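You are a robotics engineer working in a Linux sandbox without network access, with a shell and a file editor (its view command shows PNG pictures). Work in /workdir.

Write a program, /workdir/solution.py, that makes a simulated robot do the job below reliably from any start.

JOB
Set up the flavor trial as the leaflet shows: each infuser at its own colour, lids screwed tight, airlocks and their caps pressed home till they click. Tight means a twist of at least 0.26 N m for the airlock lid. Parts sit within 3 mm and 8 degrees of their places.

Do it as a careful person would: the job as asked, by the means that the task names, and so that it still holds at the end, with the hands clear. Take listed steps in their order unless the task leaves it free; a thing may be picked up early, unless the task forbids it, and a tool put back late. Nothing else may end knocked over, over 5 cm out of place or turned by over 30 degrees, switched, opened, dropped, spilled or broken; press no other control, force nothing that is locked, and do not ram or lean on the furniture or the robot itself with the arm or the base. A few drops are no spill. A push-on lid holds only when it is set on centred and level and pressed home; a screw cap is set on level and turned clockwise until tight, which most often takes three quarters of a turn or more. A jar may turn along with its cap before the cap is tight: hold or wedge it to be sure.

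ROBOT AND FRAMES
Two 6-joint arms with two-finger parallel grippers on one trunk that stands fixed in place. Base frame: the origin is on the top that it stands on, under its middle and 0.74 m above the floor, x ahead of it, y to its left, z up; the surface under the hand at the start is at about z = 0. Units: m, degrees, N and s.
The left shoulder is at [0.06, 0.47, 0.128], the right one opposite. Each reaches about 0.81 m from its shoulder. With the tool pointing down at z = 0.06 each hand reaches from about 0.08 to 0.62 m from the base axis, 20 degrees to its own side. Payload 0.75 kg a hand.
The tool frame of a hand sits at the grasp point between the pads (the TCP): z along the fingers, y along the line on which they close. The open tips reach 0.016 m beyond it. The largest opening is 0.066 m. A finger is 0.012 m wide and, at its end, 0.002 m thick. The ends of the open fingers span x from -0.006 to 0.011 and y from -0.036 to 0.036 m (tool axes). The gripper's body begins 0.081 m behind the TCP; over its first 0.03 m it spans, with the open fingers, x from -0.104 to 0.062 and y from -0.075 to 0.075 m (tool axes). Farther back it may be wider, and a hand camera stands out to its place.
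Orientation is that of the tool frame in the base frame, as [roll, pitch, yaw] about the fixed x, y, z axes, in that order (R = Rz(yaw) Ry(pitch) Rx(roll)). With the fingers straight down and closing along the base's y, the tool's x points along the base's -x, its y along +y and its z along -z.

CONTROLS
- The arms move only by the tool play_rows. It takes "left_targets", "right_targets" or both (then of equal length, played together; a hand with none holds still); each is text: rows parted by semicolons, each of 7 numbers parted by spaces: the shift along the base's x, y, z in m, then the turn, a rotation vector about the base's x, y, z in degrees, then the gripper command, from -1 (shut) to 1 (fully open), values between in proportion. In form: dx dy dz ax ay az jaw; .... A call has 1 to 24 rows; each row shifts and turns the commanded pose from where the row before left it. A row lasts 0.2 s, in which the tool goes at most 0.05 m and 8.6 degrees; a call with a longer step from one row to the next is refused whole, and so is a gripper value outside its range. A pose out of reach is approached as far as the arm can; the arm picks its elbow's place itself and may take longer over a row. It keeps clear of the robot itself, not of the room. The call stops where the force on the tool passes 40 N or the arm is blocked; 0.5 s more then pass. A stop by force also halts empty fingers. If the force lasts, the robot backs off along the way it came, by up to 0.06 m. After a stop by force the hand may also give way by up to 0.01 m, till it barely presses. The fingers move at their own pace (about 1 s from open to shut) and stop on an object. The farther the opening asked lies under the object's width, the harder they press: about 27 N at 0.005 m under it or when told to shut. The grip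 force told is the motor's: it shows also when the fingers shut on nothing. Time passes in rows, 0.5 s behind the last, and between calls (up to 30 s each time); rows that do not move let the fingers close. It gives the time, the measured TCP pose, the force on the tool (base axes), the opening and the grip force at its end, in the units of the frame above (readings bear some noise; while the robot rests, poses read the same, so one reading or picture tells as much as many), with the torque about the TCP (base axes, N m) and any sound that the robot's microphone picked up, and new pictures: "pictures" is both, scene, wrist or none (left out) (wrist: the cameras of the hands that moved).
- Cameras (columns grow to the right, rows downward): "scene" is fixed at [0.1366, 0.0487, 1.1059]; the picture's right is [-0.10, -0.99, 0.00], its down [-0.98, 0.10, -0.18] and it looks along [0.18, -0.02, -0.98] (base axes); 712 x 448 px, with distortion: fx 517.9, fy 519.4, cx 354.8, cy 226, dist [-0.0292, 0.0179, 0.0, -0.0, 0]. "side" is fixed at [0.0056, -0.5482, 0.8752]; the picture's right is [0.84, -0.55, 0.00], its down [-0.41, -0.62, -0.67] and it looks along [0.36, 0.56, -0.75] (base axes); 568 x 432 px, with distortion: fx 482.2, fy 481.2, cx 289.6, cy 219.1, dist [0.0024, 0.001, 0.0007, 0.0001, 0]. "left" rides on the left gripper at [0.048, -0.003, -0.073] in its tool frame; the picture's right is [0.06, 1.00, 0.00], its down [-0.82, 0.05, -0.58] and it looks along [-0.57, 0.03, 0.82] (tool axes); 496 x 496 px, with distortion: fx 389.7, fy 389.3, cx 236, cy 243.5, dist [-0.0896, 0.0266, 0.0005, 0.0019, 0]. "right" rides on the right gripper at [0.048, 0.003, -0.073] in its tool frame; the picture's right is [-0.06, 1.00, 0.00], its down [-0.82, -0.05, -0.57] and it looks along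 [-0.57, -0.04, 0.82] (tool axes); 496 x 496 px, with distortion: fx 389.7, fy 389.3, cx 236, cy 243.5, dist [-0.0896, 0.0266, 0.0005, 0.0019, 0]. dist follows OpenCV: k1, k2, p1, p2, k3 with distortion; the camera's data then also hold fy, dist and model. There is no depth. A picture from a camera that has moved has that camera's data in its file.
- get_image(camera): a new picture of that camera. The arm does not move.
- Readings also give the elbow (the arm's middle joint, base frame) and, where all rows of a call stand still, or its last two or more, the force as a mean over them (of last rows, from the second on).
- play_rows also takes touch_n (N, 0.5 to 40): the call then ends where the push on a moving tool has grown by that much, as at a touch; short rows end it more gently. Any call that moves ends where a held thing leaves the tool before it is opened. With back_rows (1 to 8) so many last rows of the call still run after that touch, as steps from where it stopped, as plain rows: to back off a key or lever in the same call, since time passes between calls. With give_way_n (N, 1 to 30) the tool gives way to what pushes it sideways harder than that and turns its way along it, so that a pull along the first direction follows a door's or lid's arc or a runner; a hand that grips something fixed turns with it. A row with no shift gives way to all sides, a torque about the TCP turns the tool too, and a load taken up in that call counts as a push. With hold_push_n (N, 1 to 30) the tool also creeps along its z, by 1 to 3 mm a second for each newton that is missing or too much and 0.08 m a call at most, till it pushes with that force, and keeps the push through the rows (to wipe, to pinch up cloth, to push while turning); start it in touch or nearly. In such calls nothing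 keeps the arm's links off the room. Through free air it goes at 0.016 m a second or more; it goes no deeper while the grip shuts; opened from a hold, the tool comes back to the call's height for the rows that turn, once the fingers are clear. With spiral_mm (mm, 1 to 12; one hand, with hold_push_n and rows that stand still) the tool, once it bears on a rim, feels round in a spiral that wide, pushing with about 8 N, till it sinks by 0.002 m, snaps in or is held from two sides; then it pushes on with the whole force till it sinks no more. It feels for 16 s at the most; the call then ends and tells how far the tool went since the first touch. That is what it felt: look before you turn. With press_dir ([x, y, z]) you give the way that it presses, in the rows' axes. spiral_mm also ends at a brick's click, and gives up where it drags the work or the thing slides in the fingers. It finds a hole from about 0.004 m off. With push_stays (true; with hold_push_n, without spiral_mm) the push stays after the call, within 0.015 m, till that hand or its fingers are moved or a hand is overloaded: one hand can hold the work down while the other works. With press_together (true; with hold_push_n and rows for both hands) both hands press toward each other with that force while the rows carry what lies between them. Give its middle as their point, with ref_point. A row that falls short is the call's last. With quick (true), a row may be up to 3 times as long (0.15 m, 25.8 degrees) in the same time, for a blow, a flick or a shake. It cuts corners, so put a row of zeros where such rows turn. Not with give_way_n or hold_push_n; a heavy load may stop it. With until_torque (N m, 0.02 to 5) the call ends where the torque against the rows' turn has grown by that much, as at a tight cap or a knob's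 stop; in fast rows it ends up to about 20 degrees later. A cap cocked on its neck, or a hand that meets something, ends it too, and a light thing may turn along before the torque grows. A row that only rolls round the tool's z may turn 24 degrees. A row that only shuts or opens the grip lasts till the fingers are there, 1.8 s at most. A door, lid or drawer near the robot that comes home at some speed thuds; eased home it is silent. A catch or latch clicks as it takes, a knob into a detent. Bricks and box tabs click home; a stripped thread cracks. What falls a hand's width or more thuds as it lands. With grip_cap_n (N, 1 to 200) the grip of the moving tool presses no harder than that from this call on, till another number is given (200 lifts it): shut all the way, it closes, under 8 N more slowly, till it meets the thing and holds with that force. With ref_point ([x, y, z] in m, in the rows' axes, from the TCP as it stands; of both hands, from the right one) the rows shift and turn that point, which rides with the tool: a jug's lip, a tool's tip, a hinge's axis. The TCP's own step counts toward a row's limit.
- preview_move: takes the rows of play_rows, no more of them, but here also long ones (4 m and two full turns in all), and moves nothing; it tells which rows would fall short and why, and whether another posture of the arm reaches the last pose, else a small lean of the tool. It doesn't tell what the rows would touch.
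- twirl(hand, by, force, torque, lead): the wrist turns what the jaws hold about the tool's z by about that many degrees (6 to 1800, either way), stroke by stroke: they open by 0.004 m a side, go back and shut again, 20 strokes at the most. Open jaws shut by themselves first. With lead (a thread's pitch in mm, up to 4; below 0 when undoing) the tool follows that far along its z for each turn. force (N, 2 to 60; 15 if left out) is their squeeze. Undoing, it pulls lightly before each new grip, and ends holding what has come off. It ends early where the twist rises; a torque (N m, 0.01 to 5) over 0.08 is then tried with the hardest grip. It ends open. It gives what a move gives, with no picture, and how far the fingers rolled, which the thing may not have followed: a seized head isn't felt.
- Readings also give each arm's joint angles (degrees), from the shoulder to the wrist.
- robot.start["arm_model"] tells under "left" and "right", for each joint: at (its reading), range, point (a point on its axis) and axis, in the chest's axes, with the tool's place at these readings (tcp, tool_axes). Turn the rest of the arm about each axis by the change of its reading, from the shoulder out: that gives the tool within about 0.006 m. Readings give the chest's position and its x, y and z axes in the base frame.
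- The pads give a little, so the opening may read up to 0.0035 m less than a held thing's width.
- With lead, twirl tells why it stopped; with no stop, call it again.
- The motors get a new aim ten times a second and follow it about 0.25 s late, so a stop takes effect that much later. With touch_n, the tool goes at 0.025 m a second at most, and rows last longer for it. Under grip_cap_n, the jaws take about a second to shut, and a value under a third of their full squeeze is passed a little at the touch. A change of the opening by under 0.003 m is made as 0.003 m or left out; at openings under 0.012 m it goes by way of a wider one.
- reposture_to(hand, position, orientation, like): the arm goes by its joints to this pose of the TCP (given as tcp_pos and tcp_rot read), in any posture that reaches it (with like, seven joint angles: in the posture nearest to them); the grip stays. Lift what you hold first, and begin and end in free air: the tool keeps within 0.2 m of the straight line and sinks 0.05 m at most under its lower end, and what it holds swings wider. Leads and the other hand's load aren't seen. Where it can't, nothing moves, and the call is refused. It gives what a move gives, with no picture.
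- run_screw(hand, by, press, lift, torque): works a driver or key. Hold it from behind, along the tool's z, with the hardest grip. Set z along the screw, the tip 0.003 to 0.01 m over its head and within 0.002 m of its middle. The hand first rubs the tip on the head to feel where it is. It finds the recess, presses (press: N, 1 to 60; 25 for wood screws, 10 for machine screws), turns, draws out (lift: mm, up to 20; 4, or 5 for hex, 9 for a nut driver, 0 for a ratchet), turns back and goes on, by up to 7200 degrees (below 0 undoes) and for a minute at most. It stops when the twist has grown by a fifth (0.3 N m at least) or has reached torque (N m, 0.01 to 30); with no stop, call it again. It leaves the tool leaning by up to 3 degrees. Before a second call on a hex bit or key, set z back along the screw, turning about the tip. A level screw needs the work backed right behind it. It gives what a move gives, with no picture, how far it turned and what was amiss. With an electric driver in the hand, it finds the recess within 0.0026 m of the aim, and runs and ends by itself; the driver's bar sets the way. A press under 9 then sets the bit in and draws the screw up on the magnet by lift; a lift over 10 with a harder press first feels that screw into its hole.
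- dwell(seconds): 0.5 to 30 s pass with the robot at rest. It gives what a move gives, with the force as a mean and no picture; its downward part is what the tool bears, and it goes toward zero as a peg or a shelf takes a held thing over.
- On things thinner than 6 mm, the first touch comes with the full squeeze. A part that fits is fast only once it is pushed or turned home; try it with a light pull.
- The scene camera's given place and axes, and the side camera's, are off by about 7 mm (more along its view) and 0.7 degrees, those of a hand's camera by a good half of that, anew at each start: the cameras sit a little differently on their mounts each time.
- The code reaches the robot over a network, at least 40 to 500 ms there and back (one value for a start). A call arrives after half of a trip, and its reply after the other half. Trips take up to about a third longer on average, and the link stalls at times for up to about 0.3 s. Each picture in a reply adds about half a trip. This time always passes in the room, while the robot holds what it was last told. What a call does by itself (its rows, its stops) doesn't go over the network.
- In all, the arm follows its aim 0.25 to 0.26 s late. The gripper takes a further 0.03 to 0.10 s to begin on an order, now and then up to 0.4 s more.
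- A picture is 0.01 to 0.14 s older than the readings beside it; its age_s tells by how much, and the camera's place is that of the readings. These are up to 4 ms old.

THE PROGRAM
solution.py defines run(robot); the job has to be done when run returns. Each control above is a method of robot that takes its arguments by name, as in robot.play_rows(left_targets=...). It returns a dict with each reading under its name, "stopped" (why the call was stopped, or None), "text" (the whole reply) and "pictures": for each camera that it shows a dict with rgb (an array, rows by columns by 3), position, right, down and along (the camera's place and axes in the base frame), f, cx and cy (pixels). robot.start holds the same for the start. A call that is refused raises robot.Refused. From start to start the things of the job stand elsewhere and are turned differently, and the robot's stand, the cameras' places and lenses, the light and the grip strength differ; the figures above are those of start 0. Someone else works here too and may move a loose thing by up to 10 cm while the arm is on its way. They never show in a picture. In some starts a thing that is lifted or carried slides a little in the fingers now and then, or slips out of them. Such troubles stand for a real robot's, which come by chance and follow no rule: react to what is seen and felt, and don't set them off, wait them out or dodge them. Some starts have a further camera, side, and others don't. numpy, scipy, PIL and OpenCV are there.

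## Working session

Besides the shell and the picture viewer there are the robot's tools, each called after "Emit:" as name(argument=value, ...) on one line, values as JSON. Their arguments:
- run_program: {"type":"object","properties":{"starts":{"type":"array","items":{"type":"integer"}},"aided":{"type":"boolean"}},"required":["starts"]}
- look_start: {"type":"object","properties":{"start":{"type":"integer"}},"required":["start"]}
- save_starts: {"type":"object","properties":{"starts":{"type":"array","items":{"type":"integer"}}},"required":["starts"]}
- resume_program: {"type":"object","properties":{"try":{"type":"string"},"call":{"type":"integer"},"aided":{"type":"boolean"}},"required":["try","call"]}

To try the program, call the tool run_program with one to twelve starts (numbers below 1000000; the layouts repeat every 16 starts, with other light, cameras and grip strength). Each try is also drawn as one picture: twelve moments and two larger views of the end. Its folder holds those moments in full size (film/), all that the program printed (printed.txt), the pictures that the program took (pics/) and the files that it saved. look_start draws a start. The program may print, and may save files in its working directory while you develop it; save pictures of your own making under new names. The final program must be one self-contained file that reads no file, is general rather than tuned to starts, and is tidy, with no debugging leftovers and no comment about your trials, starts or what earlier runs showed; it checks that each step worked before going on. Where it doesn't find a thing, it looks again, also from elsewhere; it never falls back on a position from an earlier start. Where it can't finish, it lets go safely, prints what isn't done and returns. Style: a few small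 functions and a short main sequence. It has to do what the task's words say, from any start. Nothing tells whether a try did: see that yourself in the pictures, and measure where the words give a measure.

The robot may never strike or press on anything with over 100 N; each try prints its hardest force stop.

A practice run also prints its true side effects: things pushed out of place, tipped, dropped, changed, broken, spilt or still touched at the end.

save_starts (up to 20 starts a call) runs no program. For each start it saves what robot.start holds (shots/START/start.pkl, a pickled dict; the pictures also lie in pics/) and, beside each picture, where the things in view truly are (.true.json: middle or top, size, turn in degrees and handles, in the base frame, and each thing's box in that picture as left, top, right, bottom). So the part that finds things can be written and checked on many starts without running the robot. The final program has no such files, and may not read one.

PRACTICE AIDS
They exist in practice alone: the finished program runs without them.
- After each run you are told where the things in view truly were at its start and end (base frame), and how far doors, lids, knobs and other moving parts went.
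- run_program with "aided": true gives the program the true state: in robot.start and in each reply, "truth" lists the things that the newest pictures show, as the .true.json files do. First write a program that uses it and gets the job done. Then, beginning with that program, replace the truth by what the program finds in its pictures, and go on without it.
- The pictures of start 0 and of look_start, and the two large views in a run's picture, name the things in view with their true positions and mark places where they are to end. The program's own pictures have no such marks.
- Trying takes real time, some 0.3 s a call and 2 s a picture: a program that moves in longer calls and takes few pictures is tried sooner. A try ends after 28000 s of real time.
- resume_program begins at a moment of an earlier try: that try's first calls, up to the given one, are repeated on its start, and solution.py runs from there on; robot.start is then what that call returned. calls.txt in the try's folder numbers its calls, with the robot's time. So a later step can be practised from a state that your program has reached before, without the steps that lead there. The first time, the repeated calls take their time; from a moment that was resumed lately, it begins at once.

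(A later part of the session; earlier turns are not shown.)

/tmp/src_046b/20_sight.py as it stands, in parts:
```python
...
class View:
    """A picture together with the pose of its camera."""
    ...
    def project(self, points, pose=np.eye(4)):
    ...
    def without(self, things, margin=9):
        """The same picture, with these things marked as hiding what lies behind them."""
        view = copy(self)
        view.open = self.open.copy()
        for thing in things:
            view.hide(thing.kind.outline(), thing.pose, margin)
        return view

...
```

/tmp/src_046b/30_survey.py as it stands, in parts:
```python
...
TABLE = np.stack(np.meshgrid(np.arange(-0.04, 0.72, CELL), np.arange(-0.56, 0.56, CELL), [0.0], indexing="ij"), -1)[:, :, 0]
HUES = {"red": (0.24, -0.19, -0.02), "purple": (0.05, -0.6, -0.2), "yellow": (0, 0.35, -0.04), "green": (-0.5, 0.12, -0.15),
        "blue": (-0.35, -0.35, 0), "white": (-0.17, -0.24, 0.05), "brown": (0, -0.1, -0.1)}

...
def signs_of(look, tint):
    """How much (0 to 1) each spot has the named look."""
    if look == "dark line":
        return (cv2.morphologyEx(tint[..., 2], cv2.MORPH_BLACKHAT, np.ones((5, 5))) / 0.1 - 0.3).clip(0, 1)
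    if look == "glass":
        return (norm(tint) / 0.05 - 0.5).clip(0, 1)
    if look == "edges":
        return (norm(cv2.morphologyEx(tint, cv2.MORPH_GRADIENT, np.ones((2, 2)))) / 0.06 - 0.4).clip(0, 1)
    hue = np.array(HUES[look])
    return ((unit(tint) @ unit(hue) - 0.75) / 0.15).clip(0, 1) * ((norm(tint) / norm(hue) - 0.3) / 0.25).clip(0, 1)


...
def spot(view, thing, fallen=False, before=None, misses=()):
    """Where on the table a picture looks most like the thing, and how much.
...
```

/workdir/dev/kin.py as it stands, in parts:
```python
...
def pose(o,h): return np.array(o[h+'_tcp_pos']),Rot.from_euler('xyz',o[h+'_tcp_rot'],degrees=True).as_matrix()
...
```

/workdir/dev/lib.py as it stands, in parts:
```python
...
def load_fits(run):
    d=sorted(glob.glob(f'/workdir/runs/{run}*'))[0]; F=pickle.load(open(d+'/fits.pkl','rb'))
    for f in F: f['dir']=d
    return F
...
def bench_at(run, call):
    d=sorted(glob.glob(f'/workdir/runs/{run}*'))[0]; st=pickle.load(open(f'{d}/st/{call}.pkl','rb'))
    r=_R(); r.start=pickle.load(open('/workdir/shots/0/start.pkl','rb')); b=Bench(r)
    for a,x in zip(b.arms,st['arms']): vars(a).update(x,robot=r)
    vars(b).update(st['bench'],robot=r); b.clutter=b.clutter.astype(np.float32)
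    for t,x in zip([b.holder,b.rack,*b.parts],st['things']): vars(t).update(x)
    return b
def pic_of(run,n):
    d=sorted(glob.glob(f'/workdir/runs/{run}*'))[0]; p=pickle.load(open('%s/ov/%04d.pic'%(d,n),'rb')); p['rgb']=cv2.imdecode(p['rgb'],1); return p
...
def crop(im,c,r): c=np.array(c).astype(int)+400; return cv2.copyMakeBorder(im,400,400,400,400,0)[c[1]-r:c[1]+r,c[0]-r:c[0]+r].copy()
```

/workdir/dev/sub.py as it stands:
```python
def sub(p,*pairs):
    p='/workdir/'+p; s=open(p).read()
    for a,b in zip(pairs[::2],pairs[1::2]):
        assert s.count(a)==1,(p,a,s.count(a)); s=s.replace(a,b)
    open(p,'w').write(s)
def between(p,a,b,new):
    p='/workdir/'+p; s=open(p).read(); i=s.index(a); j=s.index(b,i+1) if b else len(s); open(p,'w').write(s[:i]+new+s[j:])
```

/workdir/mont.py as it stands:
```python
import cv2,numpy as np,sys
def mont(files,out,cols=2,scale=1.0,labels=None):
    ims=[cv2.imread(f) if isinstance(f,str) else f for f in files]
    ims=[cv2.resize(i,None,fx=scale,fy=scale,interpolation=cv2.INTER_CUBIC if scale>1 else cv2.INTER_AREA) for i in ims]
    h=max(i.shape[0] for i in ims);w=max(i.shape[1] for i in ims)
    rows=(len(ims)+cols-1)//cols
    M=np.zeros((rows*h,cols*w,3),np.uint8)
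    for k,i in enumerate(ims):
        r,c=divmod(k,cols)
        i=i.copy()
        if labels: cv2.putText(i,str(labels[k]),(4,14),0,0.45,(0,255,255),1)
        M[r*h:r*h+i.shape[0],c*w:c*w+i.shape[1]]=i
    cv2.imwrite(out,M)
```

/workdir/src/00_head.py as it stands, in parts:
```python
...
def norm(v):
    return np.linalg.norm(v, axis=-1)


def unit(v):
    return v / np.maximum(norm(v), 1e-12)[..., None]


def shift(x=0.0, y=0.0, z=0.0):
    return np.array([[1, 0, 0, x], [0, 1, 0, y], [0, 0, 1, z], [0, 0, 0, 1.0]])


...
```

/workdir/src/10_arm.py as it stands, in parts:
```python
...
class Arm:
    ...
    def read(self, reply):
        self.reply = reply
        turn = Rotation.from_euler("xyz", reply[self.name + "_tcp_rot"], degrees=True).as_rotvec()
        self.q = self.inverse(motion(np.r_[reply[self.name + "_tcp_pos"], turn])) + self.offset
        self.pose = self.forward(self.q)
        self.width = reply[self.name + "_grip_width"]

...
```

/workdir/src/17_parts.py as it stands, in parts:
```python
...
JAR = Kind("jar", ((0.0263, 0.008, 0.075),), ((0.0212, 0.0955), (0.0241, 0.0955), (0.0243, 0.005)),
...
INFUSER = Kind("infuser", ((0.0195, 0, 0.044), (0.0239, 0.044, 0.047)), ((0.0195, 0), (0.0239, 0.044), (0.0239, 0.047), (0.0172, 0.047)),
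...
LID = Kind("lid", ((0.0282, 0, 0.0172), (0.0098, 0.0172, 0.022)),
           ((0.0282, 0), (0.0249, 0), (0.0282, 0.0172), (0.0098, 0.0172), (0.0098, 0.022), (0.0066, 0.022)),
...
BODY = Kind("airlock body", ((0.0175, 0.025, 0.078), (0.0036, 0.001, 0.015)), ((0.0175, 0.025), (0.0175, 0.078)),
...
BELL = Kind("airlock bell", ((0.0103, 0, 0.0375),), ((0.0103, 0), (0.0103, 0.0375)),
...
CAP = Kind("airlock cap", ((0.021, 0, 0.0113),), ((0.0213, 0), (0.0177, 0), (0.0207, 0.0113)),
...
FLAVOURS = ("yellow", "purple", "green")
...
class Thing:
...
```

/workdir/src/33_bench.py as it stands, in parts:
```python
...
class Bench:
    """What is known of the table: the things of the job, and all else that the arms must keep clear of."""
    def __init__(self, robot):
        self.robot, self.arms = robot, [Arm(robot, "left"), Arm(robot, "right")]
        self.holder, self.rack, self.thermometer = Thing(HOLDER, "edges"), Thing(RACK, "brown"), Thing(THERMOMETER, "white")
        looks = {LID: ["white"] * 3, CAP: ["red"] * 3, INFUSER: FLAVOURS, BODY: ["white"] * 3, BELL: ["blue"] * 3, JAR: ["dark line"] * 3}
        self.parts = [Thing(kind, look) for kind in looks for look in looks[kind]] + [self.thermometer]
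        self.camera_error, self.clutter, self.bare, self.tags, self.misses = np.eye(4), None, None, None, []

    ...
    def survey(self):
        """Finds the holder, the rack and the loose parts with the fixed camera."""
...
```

```bash
cd /workdir && cat > /tmp/e6.py <<'E'
exec(open('/workdir/dev/sub.py').read())
sub('src/30_survey.py',
'''HUES = {"red": (0.24, -0.19, -0.02), "purple": (0.05, -0.6, -0.2), "yellow": (0, 0.35, -0.04), "green": (-0.5, 0.12, -0.15),
        "blue": (-0.35, -0.35, 0), "white": (-0.17, -0.24, 0.05), "brown": (0, -0.1, -0.1)}''',
'''HUES = {"red": (0.3, -0.18, -0.04), "red in glare": (0.08, -0.17, 0.01), "purple": (0.05, -0.6, -0.2), "yellow": (0, 0.35, -0.04),
        "green": (-0.5, 0.12, -0.15), "blue": (-0.35, -0.35, 0), "white": (-0.17, -0.24, 0.05), "brown": (0, -0.1, -0.1)}''',
'''    hue = np.array(HUES[look])
    return ((unit(tint) @ unit(hue) - 0.75) / 0.15).clip(0, 1) * ((norm(tint) / norm(hue) - 0.3) / 0.25).clip(0, 1)''',
'''    hues = np.array([hue for name, hue in HUES.items() if name.startswith(look)])
    return (((unit(tint) @ unit(hues).T - 0.75) / 0.15).clip(0, 1) * ((norm(tint)[..., None] / norm(hues) - 0.3) / 0.25).clip(0, 1)).max(-1)''')
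sub('src/33_bench.py','looks = {LID: ["white"] * 3, CAP: ["red"] * 3, INFUSER: FLAVOURS, BODY','looks = {LID: ["white"] * 3, INFUSER: FLAVOURS, CAP: ["red"] * 3, BODY')
E
python3 /tmp/e6.py; cat > dev/t57.py <<'E'
exec(open('/workdir/dev/lib.py').read())
import os
for d in sorted(sum((glob.glob('runs/%s*'%a) for a in sys.argv[1].split(',')),[])):
    F=load_fits(d[5:]); sv=[f for f in F if f['kind']=='rack' and f['who']=='survey']; n=sv[-1]['n']
    old=[(m[1],float(m[2]),np.array(m[3].split(),float)) for m in re.finditer(r'^\[%d\] spot -> (.*) (\S+) \[(.*)\]'%n,open(d+'/dev.txt').read(),re.M)]
    b=bench_at(d[5:],min(int(f[:-4]) for f in os.listdir(d+'/st'))); v=View(pic_of(d[5:],n),sv[-1]['cam']); b.overview=lambda:v; b.rack.pose=None
    b.parts=Bench(b.robot).parts; b.survey(); s=''
    for p in b.parts[:-1]:
        e=min(norm(o[2]-p.pose[:2,3]*1000) for o in old if o[0]==p.kind.name)
        s+=' %s%d%s'%(p.kind.name.split()[-1][0],p.likeness*100,'' if e<8 else '(%s)'%(p.pose[:2,3]*1000))
    print(d[5:],s,flush=True)
E
timeout 570 python3 dev/t57.py 040_start4,046_start6,046_start79,047_start8,047_start9[234]
```

```text
040_start48  l97 l96 l94 i67 i68 i76 c97 c97 c96 b90 b90 b69 b98 b98 b82 j79 j75 j75
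040_start49  l98 l97 l96 i65 i75 i74 c98 c96 c95([ 138. -118.]) b93 b86 b85 b96 b89 b85 j71 j69 j66
046_start65  l99 l99 l98 i64 i71 i70 c98 c97 c97 b89 b86 b84 b97 b95 b92 j76 j72 j70
046_start67  l99 l97 l94 i53 i70 i75 c97 c96 c95 b89 b75 b72 b77 b75 b72 j81 j77 j74
046_start68  l98 l96 l93 i65 i77 i76 c97 c94 c93 b93 b90 b88 b86 b51 b47 j66 j58 j30
046_start69  l96 l96 l94 i50 i67 i63 c96 c96 c94 b96 b94 b71 b98 b95 b80 j85 j81 j76
046_start79  l97 l95 l90 i64 i77 i79 c96 c94 c93 b94 b90 b81 b99 b98 b62 j63 j61 j56
047_start81  l98 l98 l94 i64 i71 i70 c99 c98 c96([ 140. -118.]) b92 b87 b84 b98 b90 b89 j70 j68 j65
047_start82  l97 l94 l92 i56 i72 i71 c96 c96 c93 b91 b84 b82 b85 b84 b74 j70 j64 j61
047_start84  l96 l95 l89 i55 i80 i72 c99 c98 c96 b92 b92 b86 b99 b97 b95 j78 j60 j59
047_start85  l98 l98 l97 i58 i71 i65 c97 c97 c96 b97 b94 b72 b96 b91 b79 j71 j66 j64
047_start86  l99 l98 l98 i74 i84 i81 c98 c97 c96 b95 b85 b79 b96 b94 b89 j72 j70 j63
047_start92  l98 l95 l86 i51 i66 i66 c97 c96 c93 b96 b95 b89 b93 b92 b88 j68 j65 j64
047_start93  l99 l99 l98 i60 i72 i74 c98 c96 c95 b96 b90 b85 b99 b93 b89 j73 j71 j67
047_start94  l95 l93 l89 i48 i64 i62 c95 c93 c92 b82 b80 b78 b93 b92 b86 j84 j76 j26
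```

```bash
cd /workdir && cat > /tmp/t.py <<'E'
exec(open('/workdir/dev/lib.py').read())
import os
ims=[];L=[]
for run in ('047_start94','046_start68','046_start78','046_start75','040_start60','046_start71'):
    d=glob.glob('runs/'+run)[0]; F=load_fits(run); sv=[f for f in F if f['kind']=='rack' and f['who']=='survey']; n=sv[-1]['n']
    old=[(m[1],float(m[2]),np.array(m[3].split(),float)) for m in re.finditer(r'^\[%d\] spot -> (.*) (\S+) \[(.*)\]'%n,open(d+'/dev.txt').read(),re.M)]
    v=View(pic_of(run,n),sv[-1]['cam'])
    for k,l,p in old:
        if l<.53 and k!='infuser':
            ims.append(cv2.resize(crop(v.rgb[...,::-1],v.project(np.r_[p/1000,.06 if k=='jar' else .02][None])[0],40),(320,320),interpolation=cv2.INTER_CUBIC)); L.append('%s %s %.2f'%(run[9:],k[-4:],l))
mont(ims,'v/a.png',cols=4,scale=1,labels=L)
E
timeout 200 python3 /tmp/t.py
```

```text
(no output)
```

View /workdir/v/a.png

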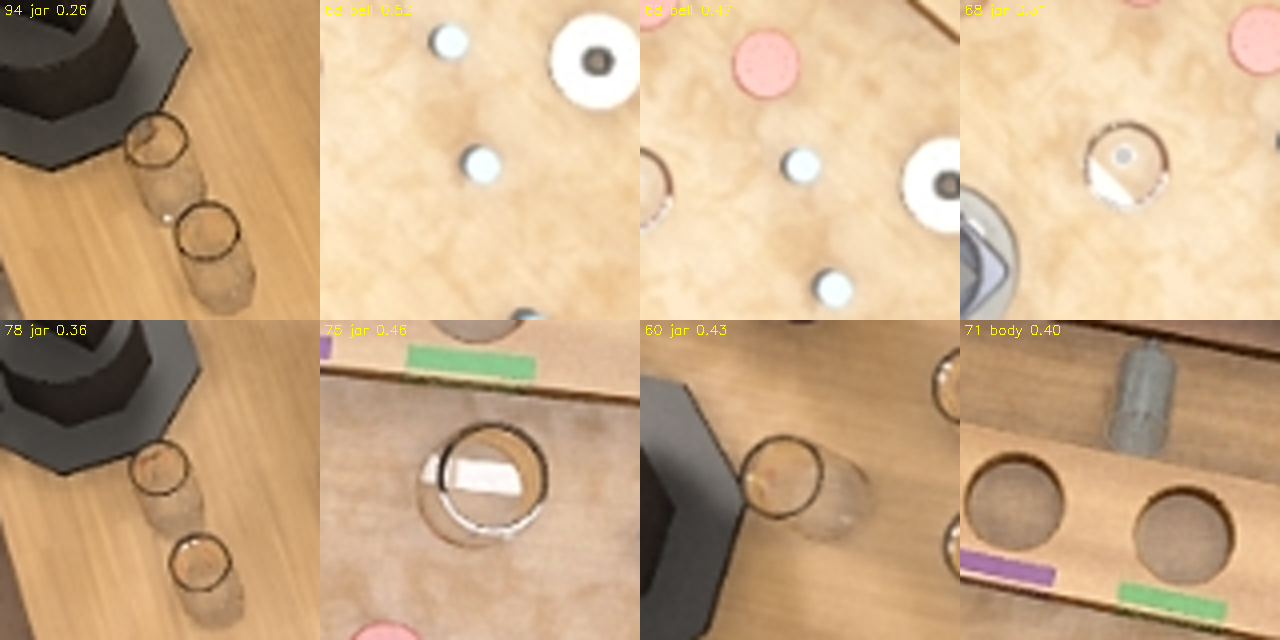

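```bash
cd /workdir && cat > dev/t58.py <<'E'
exec(open('/workdir/dev/lib.py').read())
import os
_s=signs_of
def signs_of(look,tint):
    if look=='line':
        k=np.ones((5,5)); return (np.maximum(cv2.morphologyEx(tint[...,2],cv2.MORPH_BLACKHAT,k),cv2.morphologyEx(-tint[...,1],cv2.MORPH_TOPHAT,k)*.7)/.1-.3).clip(0,1)
    return _s(look,tint)
HUES['bleu']=HUES['blue']; HUES['bleu in glare']=(-.15,-.22,0)
for d in sorted(sum((glob.glob('runs/%s*'%a) for a in sys.argv[1].split(',')),[])):
    F=load_fits(d[5:]); sv=[f for f in F if f['kind']=='rack' and f['who']=='survey']; n=sv[-1]['n']
    b=bench_at(d[5:],min(int(f[:-4]) for f in os.listdir(d+'/st'))); v=View(pic_of(d[5:],n),sv[-1]['cam'])
    old=[(m[1],float(m[2]),np.array(m[3].split(),float)) for m in re.finditer(r'^\[%d\] spot -> (.*) (\S+) \[(.*)\]'%n,open(d+'/dev.txt').read(),re.M)]
    v=v.without([b.holder,b.rack],3); s=''
    for kind,looks in ((LID,['white']),(INFUSER,None),(CAP,['red']),(BODY,None),(BELL,['blue','bleu']),(JAR,['dark line','line'])):
        if looks is None:
            for k,l,p in old:
                if k==kind.name: 
                    t=Thing(kind,'white'); t.pose=shift(*p/1000) if kind is INFUSER else spot(v,t)[1]; v=v.without([t],2)
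            continue
        for look in looks:
            w=v; o=[]
            for k in range(4):
                t=Thing(kind,look); l,t.pose=spot(w,t); o.append(l*100)
                if k<3: w=w.without([t],2)
            s+=' %s %d/%d'%(look[:4],o[2],o[3])
        v=w
    print(d[5:],s,flush=True)
E
timeout 570 python3 dev/t58.py 040_start4,040_start60,046_start6,046_start7[158],047_start8[12],047_start9[124]
```

```text
040_start48  whit 94/45 red 96/34 blue 82/58 bleu 92/55 dark 75/14 line 75/14
040_start49  whit 96/46 red 95/35 blue 85/45 bleu 80/43 dark 66/30 line 66/29
040_start60  whit 92/53 red 95/40 blue 96/21 bleu 90/30 dark 42/29 line 42/28
046_start65  whit 98/43 red 97/35 blue 92/49 bleu 84/48 dark 70/20 line 74/21
046_start67  whit 94/43 red 95/39 blue 72/31 bleu 70/48 dark 74/31 line 73/30
046_start68  whit 93/54 red 93/38 blue 47/43 bleu 96/54 dark 30/29 line 31/29
046_start69  whit 94/53 red 94/36 blue 80/33 bleu 72/34 dark 76/18 line 75/17
046_start71  whit 98/48 red 95/38 blue 84/27 bleu 75/36 dark 57/29 line 57/30
046_start75  whit 98/52 red 97/37 blue 89/32 bleu 79/45 dark 46/30 line 53/29
046_start78  whit 91/41 red 91/40 blue 87/36 bleu 82/40 dark 35/29 line 35/28
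047_start81  whit 94/45 red 96/37 blue 89/43 bleu 80/44 dark 65/18 line 68/19
047_start82  whit 92/46 red 93/43 blue 74/36 bleu 66/63 dark 61/30 line 61/29
047_start91  whit 94/53 red 97/40 blue 87/25 bleu 73/46 dark 61/28 line 60/28
047_start92  whit 86/57 red 93/42 blue 88/41 bleu 82/40 dark 64/29 line 64/29
047_start94  whit 89/39 red 92/38 blue 86/43 bleu 81/40 dark 26/24 line 26/24
```

```bash
cd /workdir && wc -l src/*.py && cat src/00_head.py src/10_arm.py
```

```text
   93 src/00_head.py
  186 src/10_arm.py
   42 src/15_shapes.py
  113 src/17_parts.py
  113 src/20_sight.py
  101 src/30_survey.py
  197 src/33_bench.py
   70 src/35_calib.py
  127 src/45_plan.py
  288 src/50_skills.py
   89 src/90_main.py
 1419 total
"""Sets up the flavor trial in the leaflet's order: jars, infusers, lids, airlock bodies, bells, caps, thermometer.

Poses are 4 x 4 matrices, lengths metres, angles radians. A part's own frame has its origin in the middle of its foot
and z up its axis.
"""
import re
from contextlib import suppress
from copy import copy
from dataclasses import dataclass, replace
from itertools import permutations, product

import cv2
import numpy as np
from numpy.linalg import inv
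from scipy.optimize import least_squares
from scipy.spatial import cKDTree
from scipy.spatial.transform import Rotation

MM, DEG = 0.001, np.pi / 180
UP = np.array([0.0, 0.0, 1.0])


class Mishap(Exception):
    """A step did not work out."""


# ---------------------------------------------------------------- geometry

def norm(v):
    return np.linalg.norm(v, axis=-1)


def unit(v):
    return v / np.maximum(norm(v), 1e-12)[..., None]


def shift(x=0.0, y=0.0, z=0.0):
    return np.array([[1, 0, 0, x], [0, 1, 0, y], [0, 0, 1, z], [0, 0, 0, 1.0]])


def pitch(a):
    c, s = np.cos(a), np.sin(a)
    return np.array([[c, 0, s, 0], [0, 1, 0, 0], [-s, 0, c, 0], [0, 0, 0, 1]])


def spin(a):
    c, s = np.cos(a), np.sin(a)
    return np.array([[c, -s, 0, 0], [s, c, 0, 0], [0, 0, 1, 0], [0, 0, 0, 1]])


def motion(twist, pivot=np.zeros(3)):
    """The pose (or poses) that a shift and a rotation vector about the pivot lead to."""
    pose = np.zeros(twist.shape[:-1] + (4, 4))
    pose[..., :3, :3] = turn = Rotation.from_rotvec(twist[..., 3:]).as_matrix()
    pose[..., :3, 3] = twist[..., :3] + pivot - turn @ pivot
    pose[..., 3, 3] = 1
    return pose


def twist_of(pose):
    return np.r_[pose[:3, 3], Rotation.from_matrix(pose[:3, :3]).as_rotvec()]


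def apply(pose, points):
    return np.asarray(points) @ pose[..., :3, :3].swapaxes(-1, -2) + (pose[..., None, :3, 3] if pose.ndim > 2 else pose[:3, 3])


def bearing(v):
    return np.arctan2(v[..., 1], v[..., 0])


def apart(a, b):
    """The level distance between two poses."""
    return norm(a[:2, 3] - b[:2, 3])


def on_table(pose):
    return shift(*pose[:2, 3]) @ spin(bearing(pose[:3, 0]))


def angle_between(a, b):
    return np.arccos(np.clip((np.sum(a[:3, :3] * b[:3, :3]) - 1) / 2, -1, 1))


def excess(value, easy, step):
    return (np.maximum(value - easy, 0) / step)**2


def spread(*values):
    """Six uncertainties given in mm and degrees."""
    return np.array(values) * np.repeat([MM, DEG], 3)


# ---------------------------------------------------------------- arms

ELBOW, FOREARM, HAND = np.array([0.0595, 0.0, 0.3]), 0.3, 0.2
LOWEST, HIGHEST = DEG * np.array([[-172, -100, 5, -172, -102, -172], [172, 68, 170, 172, 122, 172]])
FRICTION_BAND = DEG * np.array([0.3, 0.55, 0.5, 0.14, 0.1, 0.2])
STIFFNESS = np.array([200, 230, 240, 80, 80, 80])
WIDEST, PAD = 0.066, 0.003
CAMERA = shift(0.048, 0, -0.073) @ pitch(-35 * DEG)


def box(x0, x1, y, z0, z1):
    """Balls (x, y, z, radius) that fill a box."""
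    return [(*p, 0.005) for p in product(*(np.linspace(a, b, int((b - a) / 0.024) + 2) for a, b in ((x0, x1), (-y, y), (z0, z1))))]


BULK = np.array(box(-0.027, 0.027, 0.075, -0.11, -0.06) + box(0.03, 0.062, 0.02, -0.1, -0.066) + box(-0.12, -0.03, 0.03, -0.13, -0.081)
                + [(0, 0, z, 0.045) for z in (-0.14, -0.18, -0.22)])
FINGER = np.array([(x, y, z, 0) for z in np.linspace(0.015, -0.057, 10) for y in (0, 0.0086 - 0.44 * z) for x in
                   np.linspace(np.interp(z, [-0.057, 0.015], [-0.03, -0.0025]), np.interp(z, [-0.055, -0.04, 0.015], [0.028, 0.017, 0.008]), 3)])


def finger_outlines(opening):
    """The corners of what each finger hides from the hand's camera, in the tool frame."""
    corners = np.array([(-0.003, 0, 0.015), (0.009, 0, 0.015), (-0.014, 0, -0.05), (0.022, 0.014, -0.04), (0, 0.06, -0.04)]) + [0, opening / 2, 0]
    return np.array([corners, corners * [1, -1, 1]])


def leaning(heading, tilt=0.0):
    """The tool pointing down, leant by tilt toward the heading, which is also the way that its camera looks."""
    return spin(heading) @ pitch(np.pi - tilt)


class Arm:
    """One arm. Its joint readings are off by constant angles (offset), and so is the seat of its camera (mount)."""

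    def __init__(self, robot, name):
        self.robot, self.name = robot, name
        self.sign = -1 if name == "left" else 1
        self.shoulder = np.add(robot.start["arm_model"][name]["point"][1], robot.start["chest position"])
        self.offset, self.slack, self.opening, self.bumps = np.zeros(6), np.zeros(6), WIDEST, []
        self.held, self.grasp, self.parked, self.clicked = None, None, False, False
        self.read(robot.start)
        self.aim, self.command = self.q, self.pose
        self.mount = inv(self.pose) @ View(robot.start["pictures"][name]).pose

    def links(self, q):
        """The poses of elbow and tool."""
        s = self.sign
        elbow = shift(*self.shoulder) @ spin(s * q[0]) @ pitch(q[1]) @ shift(*ELBOW) @ pitch(q[2])
        return elbow, elbow @ shift(z=FOREARM) @ spin(s * q[3]) @ pitch(q[4]) @ spin(s * q[5]) @ shift(z=HAND)

    def forward(self, q):
        return self.links(q)[1]

    def span(self, pose):
        return norm(pose[:3, 3] - HAND * pose[:3, 2] - self.shoulder)

    def inverse(self, pose):
        s, upper, kink = self.sign, norm(ELBOW), np.arctan2(ELBOW[0], ELBOW[2])
        wrist, span = pose[:3, 3] - HAND * pose[:3, 2] - self.shoulder, np.clip(self.span(pose), 0.05, 0.6057)
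        lift = np.arctan2(norm(wrist[:2]), wrist[2]) - kink - np.arccos((upper**2 + span**2 - FOREARM**2) / (2 * upper * span))
        bend = np.pi + kink - np.arccos((upper**2 + FOREARM**2 - span**2) / (2 * upper * FOREARM))
        m = (spin(bearing(wrist)) @ pitch(lift + bend)).T @ pose
        return np.array([s * bearing(wrist), lift, bend, s * bearing(m[:, 2]), np.arccos(np.clip(m[2, 2], -1, 1)),
                         s * np.arctan2(m[2, 1], -m[2, 0])])

    def joints(self, pose):
        """The joint angles for a pose, as far as their ranges allow."""
        return self.inverse(pose).clip(LOWEST, HIGHEST)

    def strain(self, pose):
        """What it costs to work at a pose: nothing while the joints are far from their limits and the hand has met nothing there."""
        q, span = self.inverse(pose), self.span(pose)
        limits = np.maximum(LOWEST - q, q - HIGHEST)
        if span > 0.604 or limits.max() > 0 or q[4] < 12 * DEG:
            return np.inf
        bumps = sum(norm((bump - pose)[:3, 3]) < 0.03 and angle_between(bump, pose) < 25 * DEG for bump in self.bumps)
        return (8 * bumps + excess(limits, -12 * DEG, 5 * DEG).sum() + excess(span, 0.565, 0.018) + excess(span, 0.594, 0.002)
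                + excess(-span, -0.26, 0.03) + excess(-q[4], -30 * DEG, 10 * DEG) + excess(abs(q[3]), 20 * DEG, 70 * DEG))

    def balls(self, pose, opening, load=None):
        """Middles and radii of balls that stand for forearm and hand, and for a load given by its outline in the tool frame."""
        finger = FINGER + [0, opening / 2, 0, 0]
        balls = np.vstack([BULK, finger, finger * [1, -1, 1, 1], np.zeros((0, 4)) if load is None else np.c_[load, 0 * load[:, 0]]])
        forearm = np.linspace(self.links(self.inverse(pose))[0][:3, 3], pose[:3, 3] - HAND * pose[:3, 2], 7)
        return np.vstack([apply(pose, balls[:, :3]), forearm]), np.r_[balls[:, 3], [0.045] * 7]

    def raised(self, pose, level):
        """The pose lifted to a level, and drawn in toward the shoulder where it would be out of reach there."""
        pose = shift(z=max(level - pose[2, 3], 0)) @ pose
        wrist = pose[:3, 3] - HAND * pose[:3, 2] - self.shoulder
        return shift(*wrist[:2] * min(np.sqrt(0.597**2 - wrist[2]**2) / norm(wrist[:2]) - 1, 0)) @ pose

    def leaning_on(self, force):
        """How far the joints have to be led beyond their place to bear on something with a force."""
        return np.array([(self.forward(self.q + e) - self.pose)[:3, 3] @ force for e in 1e-5 * np.eye(6)]) / 1e-5 / STIFFNESS

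    def read(self, reply):
        self.reply = reply
        turn = Rotation.from_euler("xyz", reply[self.name + "_tcp_rot"], degrees=True).as_rotvec()
        self.q = self.inverse(motion(np.r_[reply[self.name + "_tcp_pos"], turn])) + self.offset
        self.pose = self.forward(self.q)
        self.width = reply[self.name + "_grip_width"]

    def play(self, path, **stops):
        """Leads the joints through the path, allowing for their friction. Gives the reason if the robot stopped short."""
        q, rows, lead = self.aim, [], self.inverse(self.command) - self.aim - self.slack
        for goal in path:
            self.slack += (np.sign(goal - q) * FRICTION_BAND - self.slack) * np.minimum(abs(goal - q) / (0.3 * DEG), 1)
            q, before, self.command = goal, self.command, self.forward((goal + self.slack + lead).clip(LOWEST - 2.5 * DEG, HIGHEST + 2.5 * DEG))
            step = np.r_[(self.command - before)[:3, 3], twist_of(self.command @ inv(before))[3:] / DEG]
            n = int(max(norm(step[:3]) / 0.049, norm(step[3:]) / 8.5)) + 1
            rows += [" ".join(f"{v:.6f}" for v in [*step / n, 2 * self.opening / WIDEST - 1])] * n
        self.aim, self.parked = q, False
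        for k in range(0, len(rows), 24):
            self.read(self.robot.play_rows(**{self.name + "_targets": ";".join(rows[k:k + 24])}, **stops))
            self.clicked |= bool(re.search("^heard.*(snap|click)", self.reply["text"], re.M))
            if self.reply["stopped"]:
                self.halt()
                return self.reply["stopped"]
        if norm((self.pose - self.forward(q))[:3, 3]) > 0.08 or angle_between(self.pose, self.forward(q)) > 15 * DEG:
            self.halt()
            self.anchor()
            return "fell short"

    def halt(self):
        self.aim, self.command, self.slack = self.q, self.forward(self.q - self.offset), np.zeros(6)

    def anchor(self):
        """Sends the arm to the pose that it was led to, so that the robot's commanded pose is known exactly."""
        turn = Rotation.from_matrix(self.command[:3, :3]).as_euler("xyz", degrees=True)
        with suppress(self.robot.Refused):
            self.read(self.robot.reposture_to(hand=self.name, position=self.command[:3, 3].tolist(), orientation=turn.tolist(),
                                              like=self.reply[self.name + "_joint angles"]))
        self.aim = self.q

    def go(self, path):
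        stopped = self.play(path)
        if stopped and "left the tool" in stopped:
            raise Mishap(f"a part slipped out of the {self.name} hand")
        if stopped:
            self.blocked()

    def blocked(self):
        self.bumps.append(self.pose)
        raise Mishap(f"the {self.name} hand has met something")

    def line(self, pose, step=0.03, start=None):
        """The joint path that takes the tool straight to a pose."""
        start = self.forward(self.aim) if start is None else start
        way = twist_of(inv(start) @ pose)
        n = int(max(norm(way[:3]) / step, norm(way[3:]) / 0.12)) + 1
        return [self.joints(start @ motion(way * k / n)) for k in range(1, n + 1)]

    def swing(self, q, start=None):
        """The joint path that turns all joints evenly."""
        start = self.aim if start is None else start
        n = int((abs(q - start) / [0.07, 0.07, 0.07, 0.12, 0.12, 0.13]).max()) + 1
        return [start + (q - start) * k / n for k in range(1, n + 1)]

    def settle(self, pose, within=0.7 * MM, tries=4):
        """Corrects what the soft joints leave, coming in from the side from which the tool will go on down."""
        goal = self.inverse(pose)
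        back = goal - np.where(self.inverse(shift(z=-0.015) @ pose) - goal < -1e-3, -1, 1) * 0.35 * DEG
        for k in range(tries):
            self.aim = self.q if k < 2 else (self.q + goal) / 2
            self.go([back, back, (back + goal) / 2, goal])
            miss = norm((self.pose - pose)[:3, 3] * [1, 1, 0.4])
            if miss < within:
                break
            if k and miss > 0.006:
                self.blocked()

    def grip(self, opening, force=20):
        self.opening = min(opening, WIDEST)
        self.play([self.aim], grip_cap_n=force)

    def view(self, picture=None):
        """A picture of the hand's camera, with the fingers marked as hiding what lies behind them."""
        picture = picture or self.robot.get_image(camera=self.name)["pictures"][self.name]
        view = View(picture, self.pose @ self.mount)
        for finger in finger_outlines(self.width):
            view.hide(finger, self.pose)
        return view
```

```bash
cd /workdir && cat src/15_shapes.py src/17_parts.py src/20_sight.py
```

```text
# ---------------------------------------------------------------- shapes and their edges

def ring(radius, z, x=0.0, y=0.0):
    a = np.linspace(0, 2 * np.pi, int(16 + 1000 * radius), endpoint=False)
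    c, s = np.cos(a), np.sin(a)
    return np.c_[x + radius * c, y + radius * s, z + 0 * a, -s, c, 0 * a]


def stroke(a, b, step=0.004):
    a, b = np.array(a), np.array(b)
    n = int(norm(b - a) / step) + 1
    return np.c_[a + (b - a) * (np.arange(n)[:, None] + 0.5) / n, np.tile(unit(b - a), (n, 1))]


def rectangle(x0, x1, y0, y1, z, step=0.006):
    corners = [(x0, y0, z), (x1, y0, z), (x1, y1, z), (x0, y1, z)]
    return np.vstack([stroke(corners[k - 1], corners[k], step) for k in range(4)])


def turned_edges(walls, rings, eye, glass=False):
    """Points and directions of the edges that a stack of cylinders (radius, from, to) shows to an eye."""
    edges = [ring(*r) for r in rings]
    for radius, z0, z1 in walls:
        graze = np.arccos(min(radius / norm(eye[:2]), 1))
        for a in bearing(eye) + np.array([-graze, graze]) if graze else ():
            x, y = radius * np.cos(a), radius * np.sin(a)
            foreshortening = norm(unit(eye - (x, y, (z0 + z1) / 2))[:2]) + 0.01
            edges.append(stroke((x, y, z0), (x, y, z1), min(radius / 3, 0.004) / foreshortening))
    edges = np.vstack(edges)
    rays = edges[:, None, :3] + unit(eye - edges[:, None, :3]) * np.geomspace(0.001, 0.08, 16)[:, None]
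    hidden = np.zeros(len(edges), bool)
    for radius, z0, z1 in () if glass else walls:
        hidden |= ((norm(rays[..., :2]) < radius - 0.0003) & (rays[..., 2] > z0) & (rays[..., 2] < z1)).any(1)
    return edges[~hidden]


def finger_edges(eye=None):
    """The outline that the open fingers show to the hand's camera, in the tool frame."""
    corners = np.array([[-0.0109, 0.033, -0.0355], [-0.0023, 0.033, 0.0145], [0.008, 0.033, 0.0145], [0.0144, 0.0389, -0.0105]])
    return np.vstack([stroke(a * side, b * side, 0.0015) for side in ([1, 1, 1], [1, -1, 1]) for a, b in zip(corners, corners[1:])])


# ---------------------------------------------------------------- the things of the job

@dataclass(frozen=True)
class Block:
    """The holder or the rack."""
    name: str
    half: tuple
    height: float
    holes: tuple           # radius, height, x, y
    tags: tuple = ()       # x from, x to, y from, y to
    radius: float = 0.0
    least: float = 0.3

    def edges(self, eye=None):
        x, y = self.half
        return np.vstack([rectangle(-x, x, -y, y, self.height, 0.01), *(ring(*hole) for hole in self.holes),
                          *(rectangle(*tag, self.height) for tag in self.tags)])

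    def outline(self):
        x, y = self.half
        return np.array(list(product((-x, x), (-y, y), (0, self.height))))


@dataclass(frozen=True)
class Kind:
    """A kind of round part."""
    name: str
    walls: tuple           # cylinders: radius, from, to
    rings: tuple           # round edges: radius, height
    hold: float            # the height at which the pads take it,
    depth: float           # and how far beyond the TCP that lies
    entry: float           # the height of its foot over the table when it meets its place,
    inside: float          # when it is surely in,
    release: float         # when it is let go,
    seat: float            # and when it is home
    tilts: tuple           # the ways in which it may come to rest: degrees from upright
    least: float = 0.4     # the poorest match of edges that counts as seeing it
    glass: bool = False
    stem: float = 0.0      # the length of a thin end under it
    half: tuple = (0.0, 0.0)

    @property
    def radius(self):
        return max(wall[0] for wall in self.walls)

    @property
    def height(self):
        return max(edge[1] for edge in self.rings)

    def edges(self, eye):
        return turned_edges(self.walls, self.rings, eye, self.glass)

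    def turned_over(self, pose):
        return pose @ shift(z=self.stem + self.height) @ pitch(np.pi)

    def outline(self):
        rings = [*self.rings, *((r, z) for r, *ends in self.walls for z in ends)]
        return np.vstack([ring(*r)[::3, :3] for r in rings])


SLOTS = [(-0.1184, 0.0042), (-0.0231, 0.0042), (0.0722, 0.0042), (0.1393, 0.0042)]
WELL = 3
HOLDER = Block("holder", (0.165, 0.042), 0.034, tuple((0.027 if k < WELL else 0.0073, 0.0324, *xy) for k, xy in enumerate(SLOTS)),
               tuple((x - 0.0301, x + 0.0301, -0.0416, -0.0278) for x, _ in SLOTS[:WELL]))
RACK = Block("rack", (0.1145, 0.0185), 0.022, ())

JAR = Kind("jar", ((0.0263, 0.008, 0.075),), ((0.0212, 0.0955), (0.0241, 0.0955), (0.0243, 0.005)),
           hold=0.068, depth=0.005, entry=0.034, inside=0.02, release=0.008, seat=0.008, tilts=(0, 90), least=0.3, glass=True)
INFUSER = Kind("infuser", ((0.0195, 0, 0.044), (0.0239, 0.044, 0.047)), ((0.0195, 0), (0.0239, 0.044), (0.0239, 0.047), (0.0172, 0.047)),
               hold=0.0455, depth=0.001, entry=0.1035, inside=0.086, release=0.078, seat=0.0595, tilts=(0, 86, 180))
LID = Kind("lid", ((0.0282, 0, 0.0172), (0.0098, 0.0172, 0.022)),
           ((0.0282, 0), (0.0249, 0), (0.0282, 0.0172), (0.0098, 0.0172), (0.0098, 0.022), (0.0066, 0.022)),
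           hold=0.0095, depth=0.0085, entry=0.1065, inside=0.1043, release=0.098, seat=0.092, tilts=(0, 90, 180))
BODY = Kind("airlock body", ((0.0175, 0.025, 0.078), (0.0036, 0.001, 0.015)), ((0.0175, 0.025), (0.0175, 0.078)),
            hold=0.056, depth=0.007, entry=0.114, inside=0.106, release=0.1, seat=0.097, tilts=(90, 55, 120, 180), least=0.37, stem=0.025)
BELL = Kind("airlock bell", ((0.0103, 0, 0.0375),), ((0.0103, 0), (0.0103, 0.0375)),
            hold=0.028, depth=0.0105, entry=0.175, inside=0.167, release=0.16, seat=0.135, tilts=(0, 90))
CAP = Kind("airlock cap", ((0.021, 0, 0.0113),), ((0.0213, 0), (0.0177, 0), (0.0207, 0.0113)),
           hold=0.0065, depth=0.0105, entry=0.175, inside=0.173, release=0.168, seat=0.167, tilts=(0, 90, 180))
THERMOMETER = Kind("thermometer", ((0.0052, 0, 0.024), (0.007, 0.024, 0.118), (0.0065, 0.118, 0.126)), ((0.0065, 0.118), (0.0065, 0.126)),
                   hold=0.1, depth=0.011, entry=0.034, inside=0.02, release=0.008, seat=0.008, tilts=(90,), least=0.25)
# From close by a body is clear as glass, so other edges tell where it is: on the table its collar, in the fingers its tube,
# in a stack the lid under it.
CUP = replace(BODY, walls=((0.018, 0.025, 0.078),), rings=((0.018, 0.078), (0.0166, 0.078)), least=0.14, glass=True)
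CLOSE_UP = {BODY: replace(BODY, walls=(*CUP.walls, (0.0048, 0.002, 0.015), (0.0074, 0.019, 0.023)),
                          rings=(*CUP.rings, (0.0178, 0.025), (0.0075, 0.0163)), least=0.28)}
IN_HAND = {BODY: replace(CUP, walls=(*CUP.walls, (0.0166, 0.027, 0.078), (0.005, 0.03, 0.072), (0.0038, 0.001, 0.013)),
                         rings=(*CUP.rings, (0.0172, 0.025), (0.005, 0.072), (0.0034, 0.072)), least=0.25)}
IN_STACK = {BODY: replace(CUP, rings=(*CUP.rings, (0.0282, 0.013), (0.0098, 0.018)), least=0.22)}
ORDER = (JAR, INFUSER, LID, BODY, BELL, CAP, THERMOMETER)
GOES_ON = {INFUSER: JAR, LID: INFUSER, BODY: LID, BELL: BODY, CAP: BODY}
FLAVOURS = ("yellow", "purple", "green")


@dataclass(eq=False)
class Thing:
    kind: Kind
    look: str
    pose: np.ndarray = None
    slot: int = None
    done: bool = False
    likeness: float = 0.0    # how much it looked like itself from afar

    def middle(self):
        return self.pose @ shift(z=self.kind.height / 2)


def resting(kind, pose, tilt):
    """A part with its middle over a pose on the table, and its top tipped toward x by tilt degrees."""
    pose = pose @ pitch(tilt * DEG) @ shift(z=-kind.height / 2)
    return shift(z=-apply(pose, kind.outline())[:, 2].min()) @ pose


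# ---------------------------------------------------------------- pictures

class View:
    """A picture together with the pose of its camera."""

    def __init__(self, picture, pose=None):
        self.rgb, self.picture = picture["rgb"], picture
        axes = Rotation.from_matrix(np.array([picture[k] for k in ("right", "down", "along")]).T).as_rotvec()
        self.pose = motion(np.r_[picture["position"], axes]) if pose is None else pose
        self.open = np.pad(np.ones(np.subtract(self.rgb.shape[:2], 8), np.uint8), 4)
        self.tone = cv2.GaussianBlur(np.log(self.rgb.astype(np.float32) + 40), (0, 0), 1.0)
        gx, gy = (cv2.Sobel(self.tone, -1, k, 1 - k) / 8 for k in (1, 0))
        xx, xy, yy = (gx * gx).sum(2), (gx * gy).sum(2), (gy * gy).sum(2)
        self.faint = max(2.5 * np.sqrt(np.median(xx + yy)), 0.01)
        level = self.faint**2 + 0.5 * (xx + yy + cv2.dilate(xx + yy, np.ones((3, 3))))
        self.grain, self.blurred = np.dstack([(xx - yy) / level, 2 * xy / level]).astype(np.float32), {}

    def project(self, points, pose=np.eye(4)):
        p, (k1, k2, p1, p2, k3) = self.picture, self.picture["dist"]
        c = apply((inv(self.pose) @ pose).astype(np.float32), np.asarray(points, np.float32))
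        x, y = (c[..., k] / np.maximum(c[..., 2], 1e-3) for k in (0, 1))
        r = np.minimum(x * x + y * y, 1.5)
        gain = 1 + r * (k1 + r * (k2 + r * k3))
        return np.stack([p["f"] * (x * gain + 2 * p1 * x * y + p2 * (r + 2 * x * x)) + p["cx"],
                         p["fy"] * (y * gain + 2 * p2 * x * y + p1 * (r + 2 * y * y)) + p["cy"]], -1)

    def without(self, things, margin=9):
        """The same picture, with these things marked as hiding what lies behind them."""
        view = copy(self)
        view.open = self.open.copy()
        for thing in things:
            view.hide(thing.kind.outline(), thing.pose, margin)
        return view

    def hide(self, points, pose, margin=9):
        if apply(inv(self.pose) @ pose, points)[:, 2].min() < 0.01:
            return
        hull = cv2.convexHull(self.project(points, pose).clip(-3000, 3000).astype(np.int32))
        cv2.fillConvexPoly(self.open, hull, 0)
        cv2.polylines(self.open, [hull], True, 0, margin)

    def lay(self, edges, pose):
        """Where edges fall in the picture, their normals there, and which of them are in open sight."""
        uv = self.project(edges[:, :3], pose)
        along = unit(self.project(edges[:, :3] + MM * edges[:, 3:], pose) - uv)
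        return uv, along[:, ::-1] * [1, -1], sample(self.open, uv[None])[0] > 0

    def nearest_edge(self, uv, normal, reach):
        """How far along each normal the next edge in the picture lies, and how clear it is (0 to 1)."""
        steps = np.arange(-reach - 1, reach + 1.1, 0.5)
        profile = sample(self.tone, uv[:, None] + normal[:, None] * steps[:, None])
        slope, steps = norm(profile[:, 2:] - profile[:, :-2]), steps[2:-2]
        before, here, after = slope[:, :-2], slope[:, 1:-1], slope[:, 2:]
        clear = here**2 / (here**2 + self.faint**2) * (here >= np.maximum(before, after))
        at = np.arange(len(uv)), (clear * np.exp(-(steps / reach)**2)).argmax(1)
        fine = 0.25 * (after - before)[at] / np.maximum((2 * here - before - after)[at], 1e-6)
        return steps[at[1]] + fine.clip(-0.5, 0.5), clear[at]

    def agreement(self, uv, normal, blur):
        """How well the picture's edges run along those at uv."""
        if blur not in self.blurred:
            self.blurred[blur] = cv2.GaussianBlur(self.grain, (0, 0), blur) * np.float32(max(1, blur / 1.2))
        double = np.c_[normal[:, 0]**2 - normal[:, 1]**2, 2 * normal[:, 0] * normal[:, 1]].astype(np.float32)
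        return np.einsum("knc,nc->kn", sample(self.blurred[blur], uv), double) * sample(self.open, uv)


def sample(image, uv):
    return cv2.remap(image, uv.astype(np.float32), None, cv2.INTER_LINEAR)


@dataclass
class Fit:
    pose: np.ndarray
    match: float
    seen: float
    points: int
    information: np.ndarray
    pivot: np.ndarray


def fit(view, edges_for, pose, sigma, pivot=np.zeros(3), draws=4000):
    """Moves a shape, within about sigma of its pose, till its edges lie on those of the picture."""
    def placed(x):
        return pose @ motion(x * sigma, pivot)

    def laid(x):
        edges = edges_for((inv(placed(x)) @ view.pose)[:3, 3])
        return edges[:, :3], *view.lay(edges, placed(x))

    rng, x = np.random.default_rng(0), np.zeros(6)
    points, uv, normal, seen = laid(x)
    pixels = np.median(norm(view.project(points, placed(np.eye(6))) - uv), 1) + 1e-6
    cloud = np.vstack([x, rng.uniform(-2.5, 2.5, (draws, 6))])
    for blur in np.geomspace(np.clip(np.sort(pixels)[-2] / 8, 1.5, 5), 1.0, 5) if draws else ():
        score = view.agreement(view.project(points, placed(cloud)), normal, blur).mean(1) - 0.004 * (cloud**2).sum(1)
        best = cloud[np.argsort(-score)[:30]]
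        cloud = np.vstack([best, np.repeat(best, 30, 0) + rng.normal(size=(900, 6)) * np.minimum(blur / pixels, 0.6)])
        x = best[0]
        points, uv, normal, seen = laid(x)
    for reach in (5, 4, 3, 2, 2):
        off, clear = view.nearest_edge(uv, normal, reach)
        slopes = ((view.project(points, placed(x + 0.05 * np.eye(6))) - uv) * normal).sum(2).T / 0.05
        step = np.zeros(6)
        for _ in range(4):
            weight = 0.5 * seen * clear / (1 + (3 * (off - slopes @ step) / reach)**2)
            information = slopes.T @ (slopes * weight[:, None])
            step = np.linalg.solve(information + np.eye(6), slopes.T @ (weight * off) - x)
        x = x + step
        points, uv, normal, seen = laid(x)
    match = view.agreement(uv[None], normal, 0.6).sum() / max(seen.sum(), 12)
    return Fit(placed(x), match, seen.mean(), seen.sum(), information / np.outer(sigma, sigma), shift(*-pivot))
```

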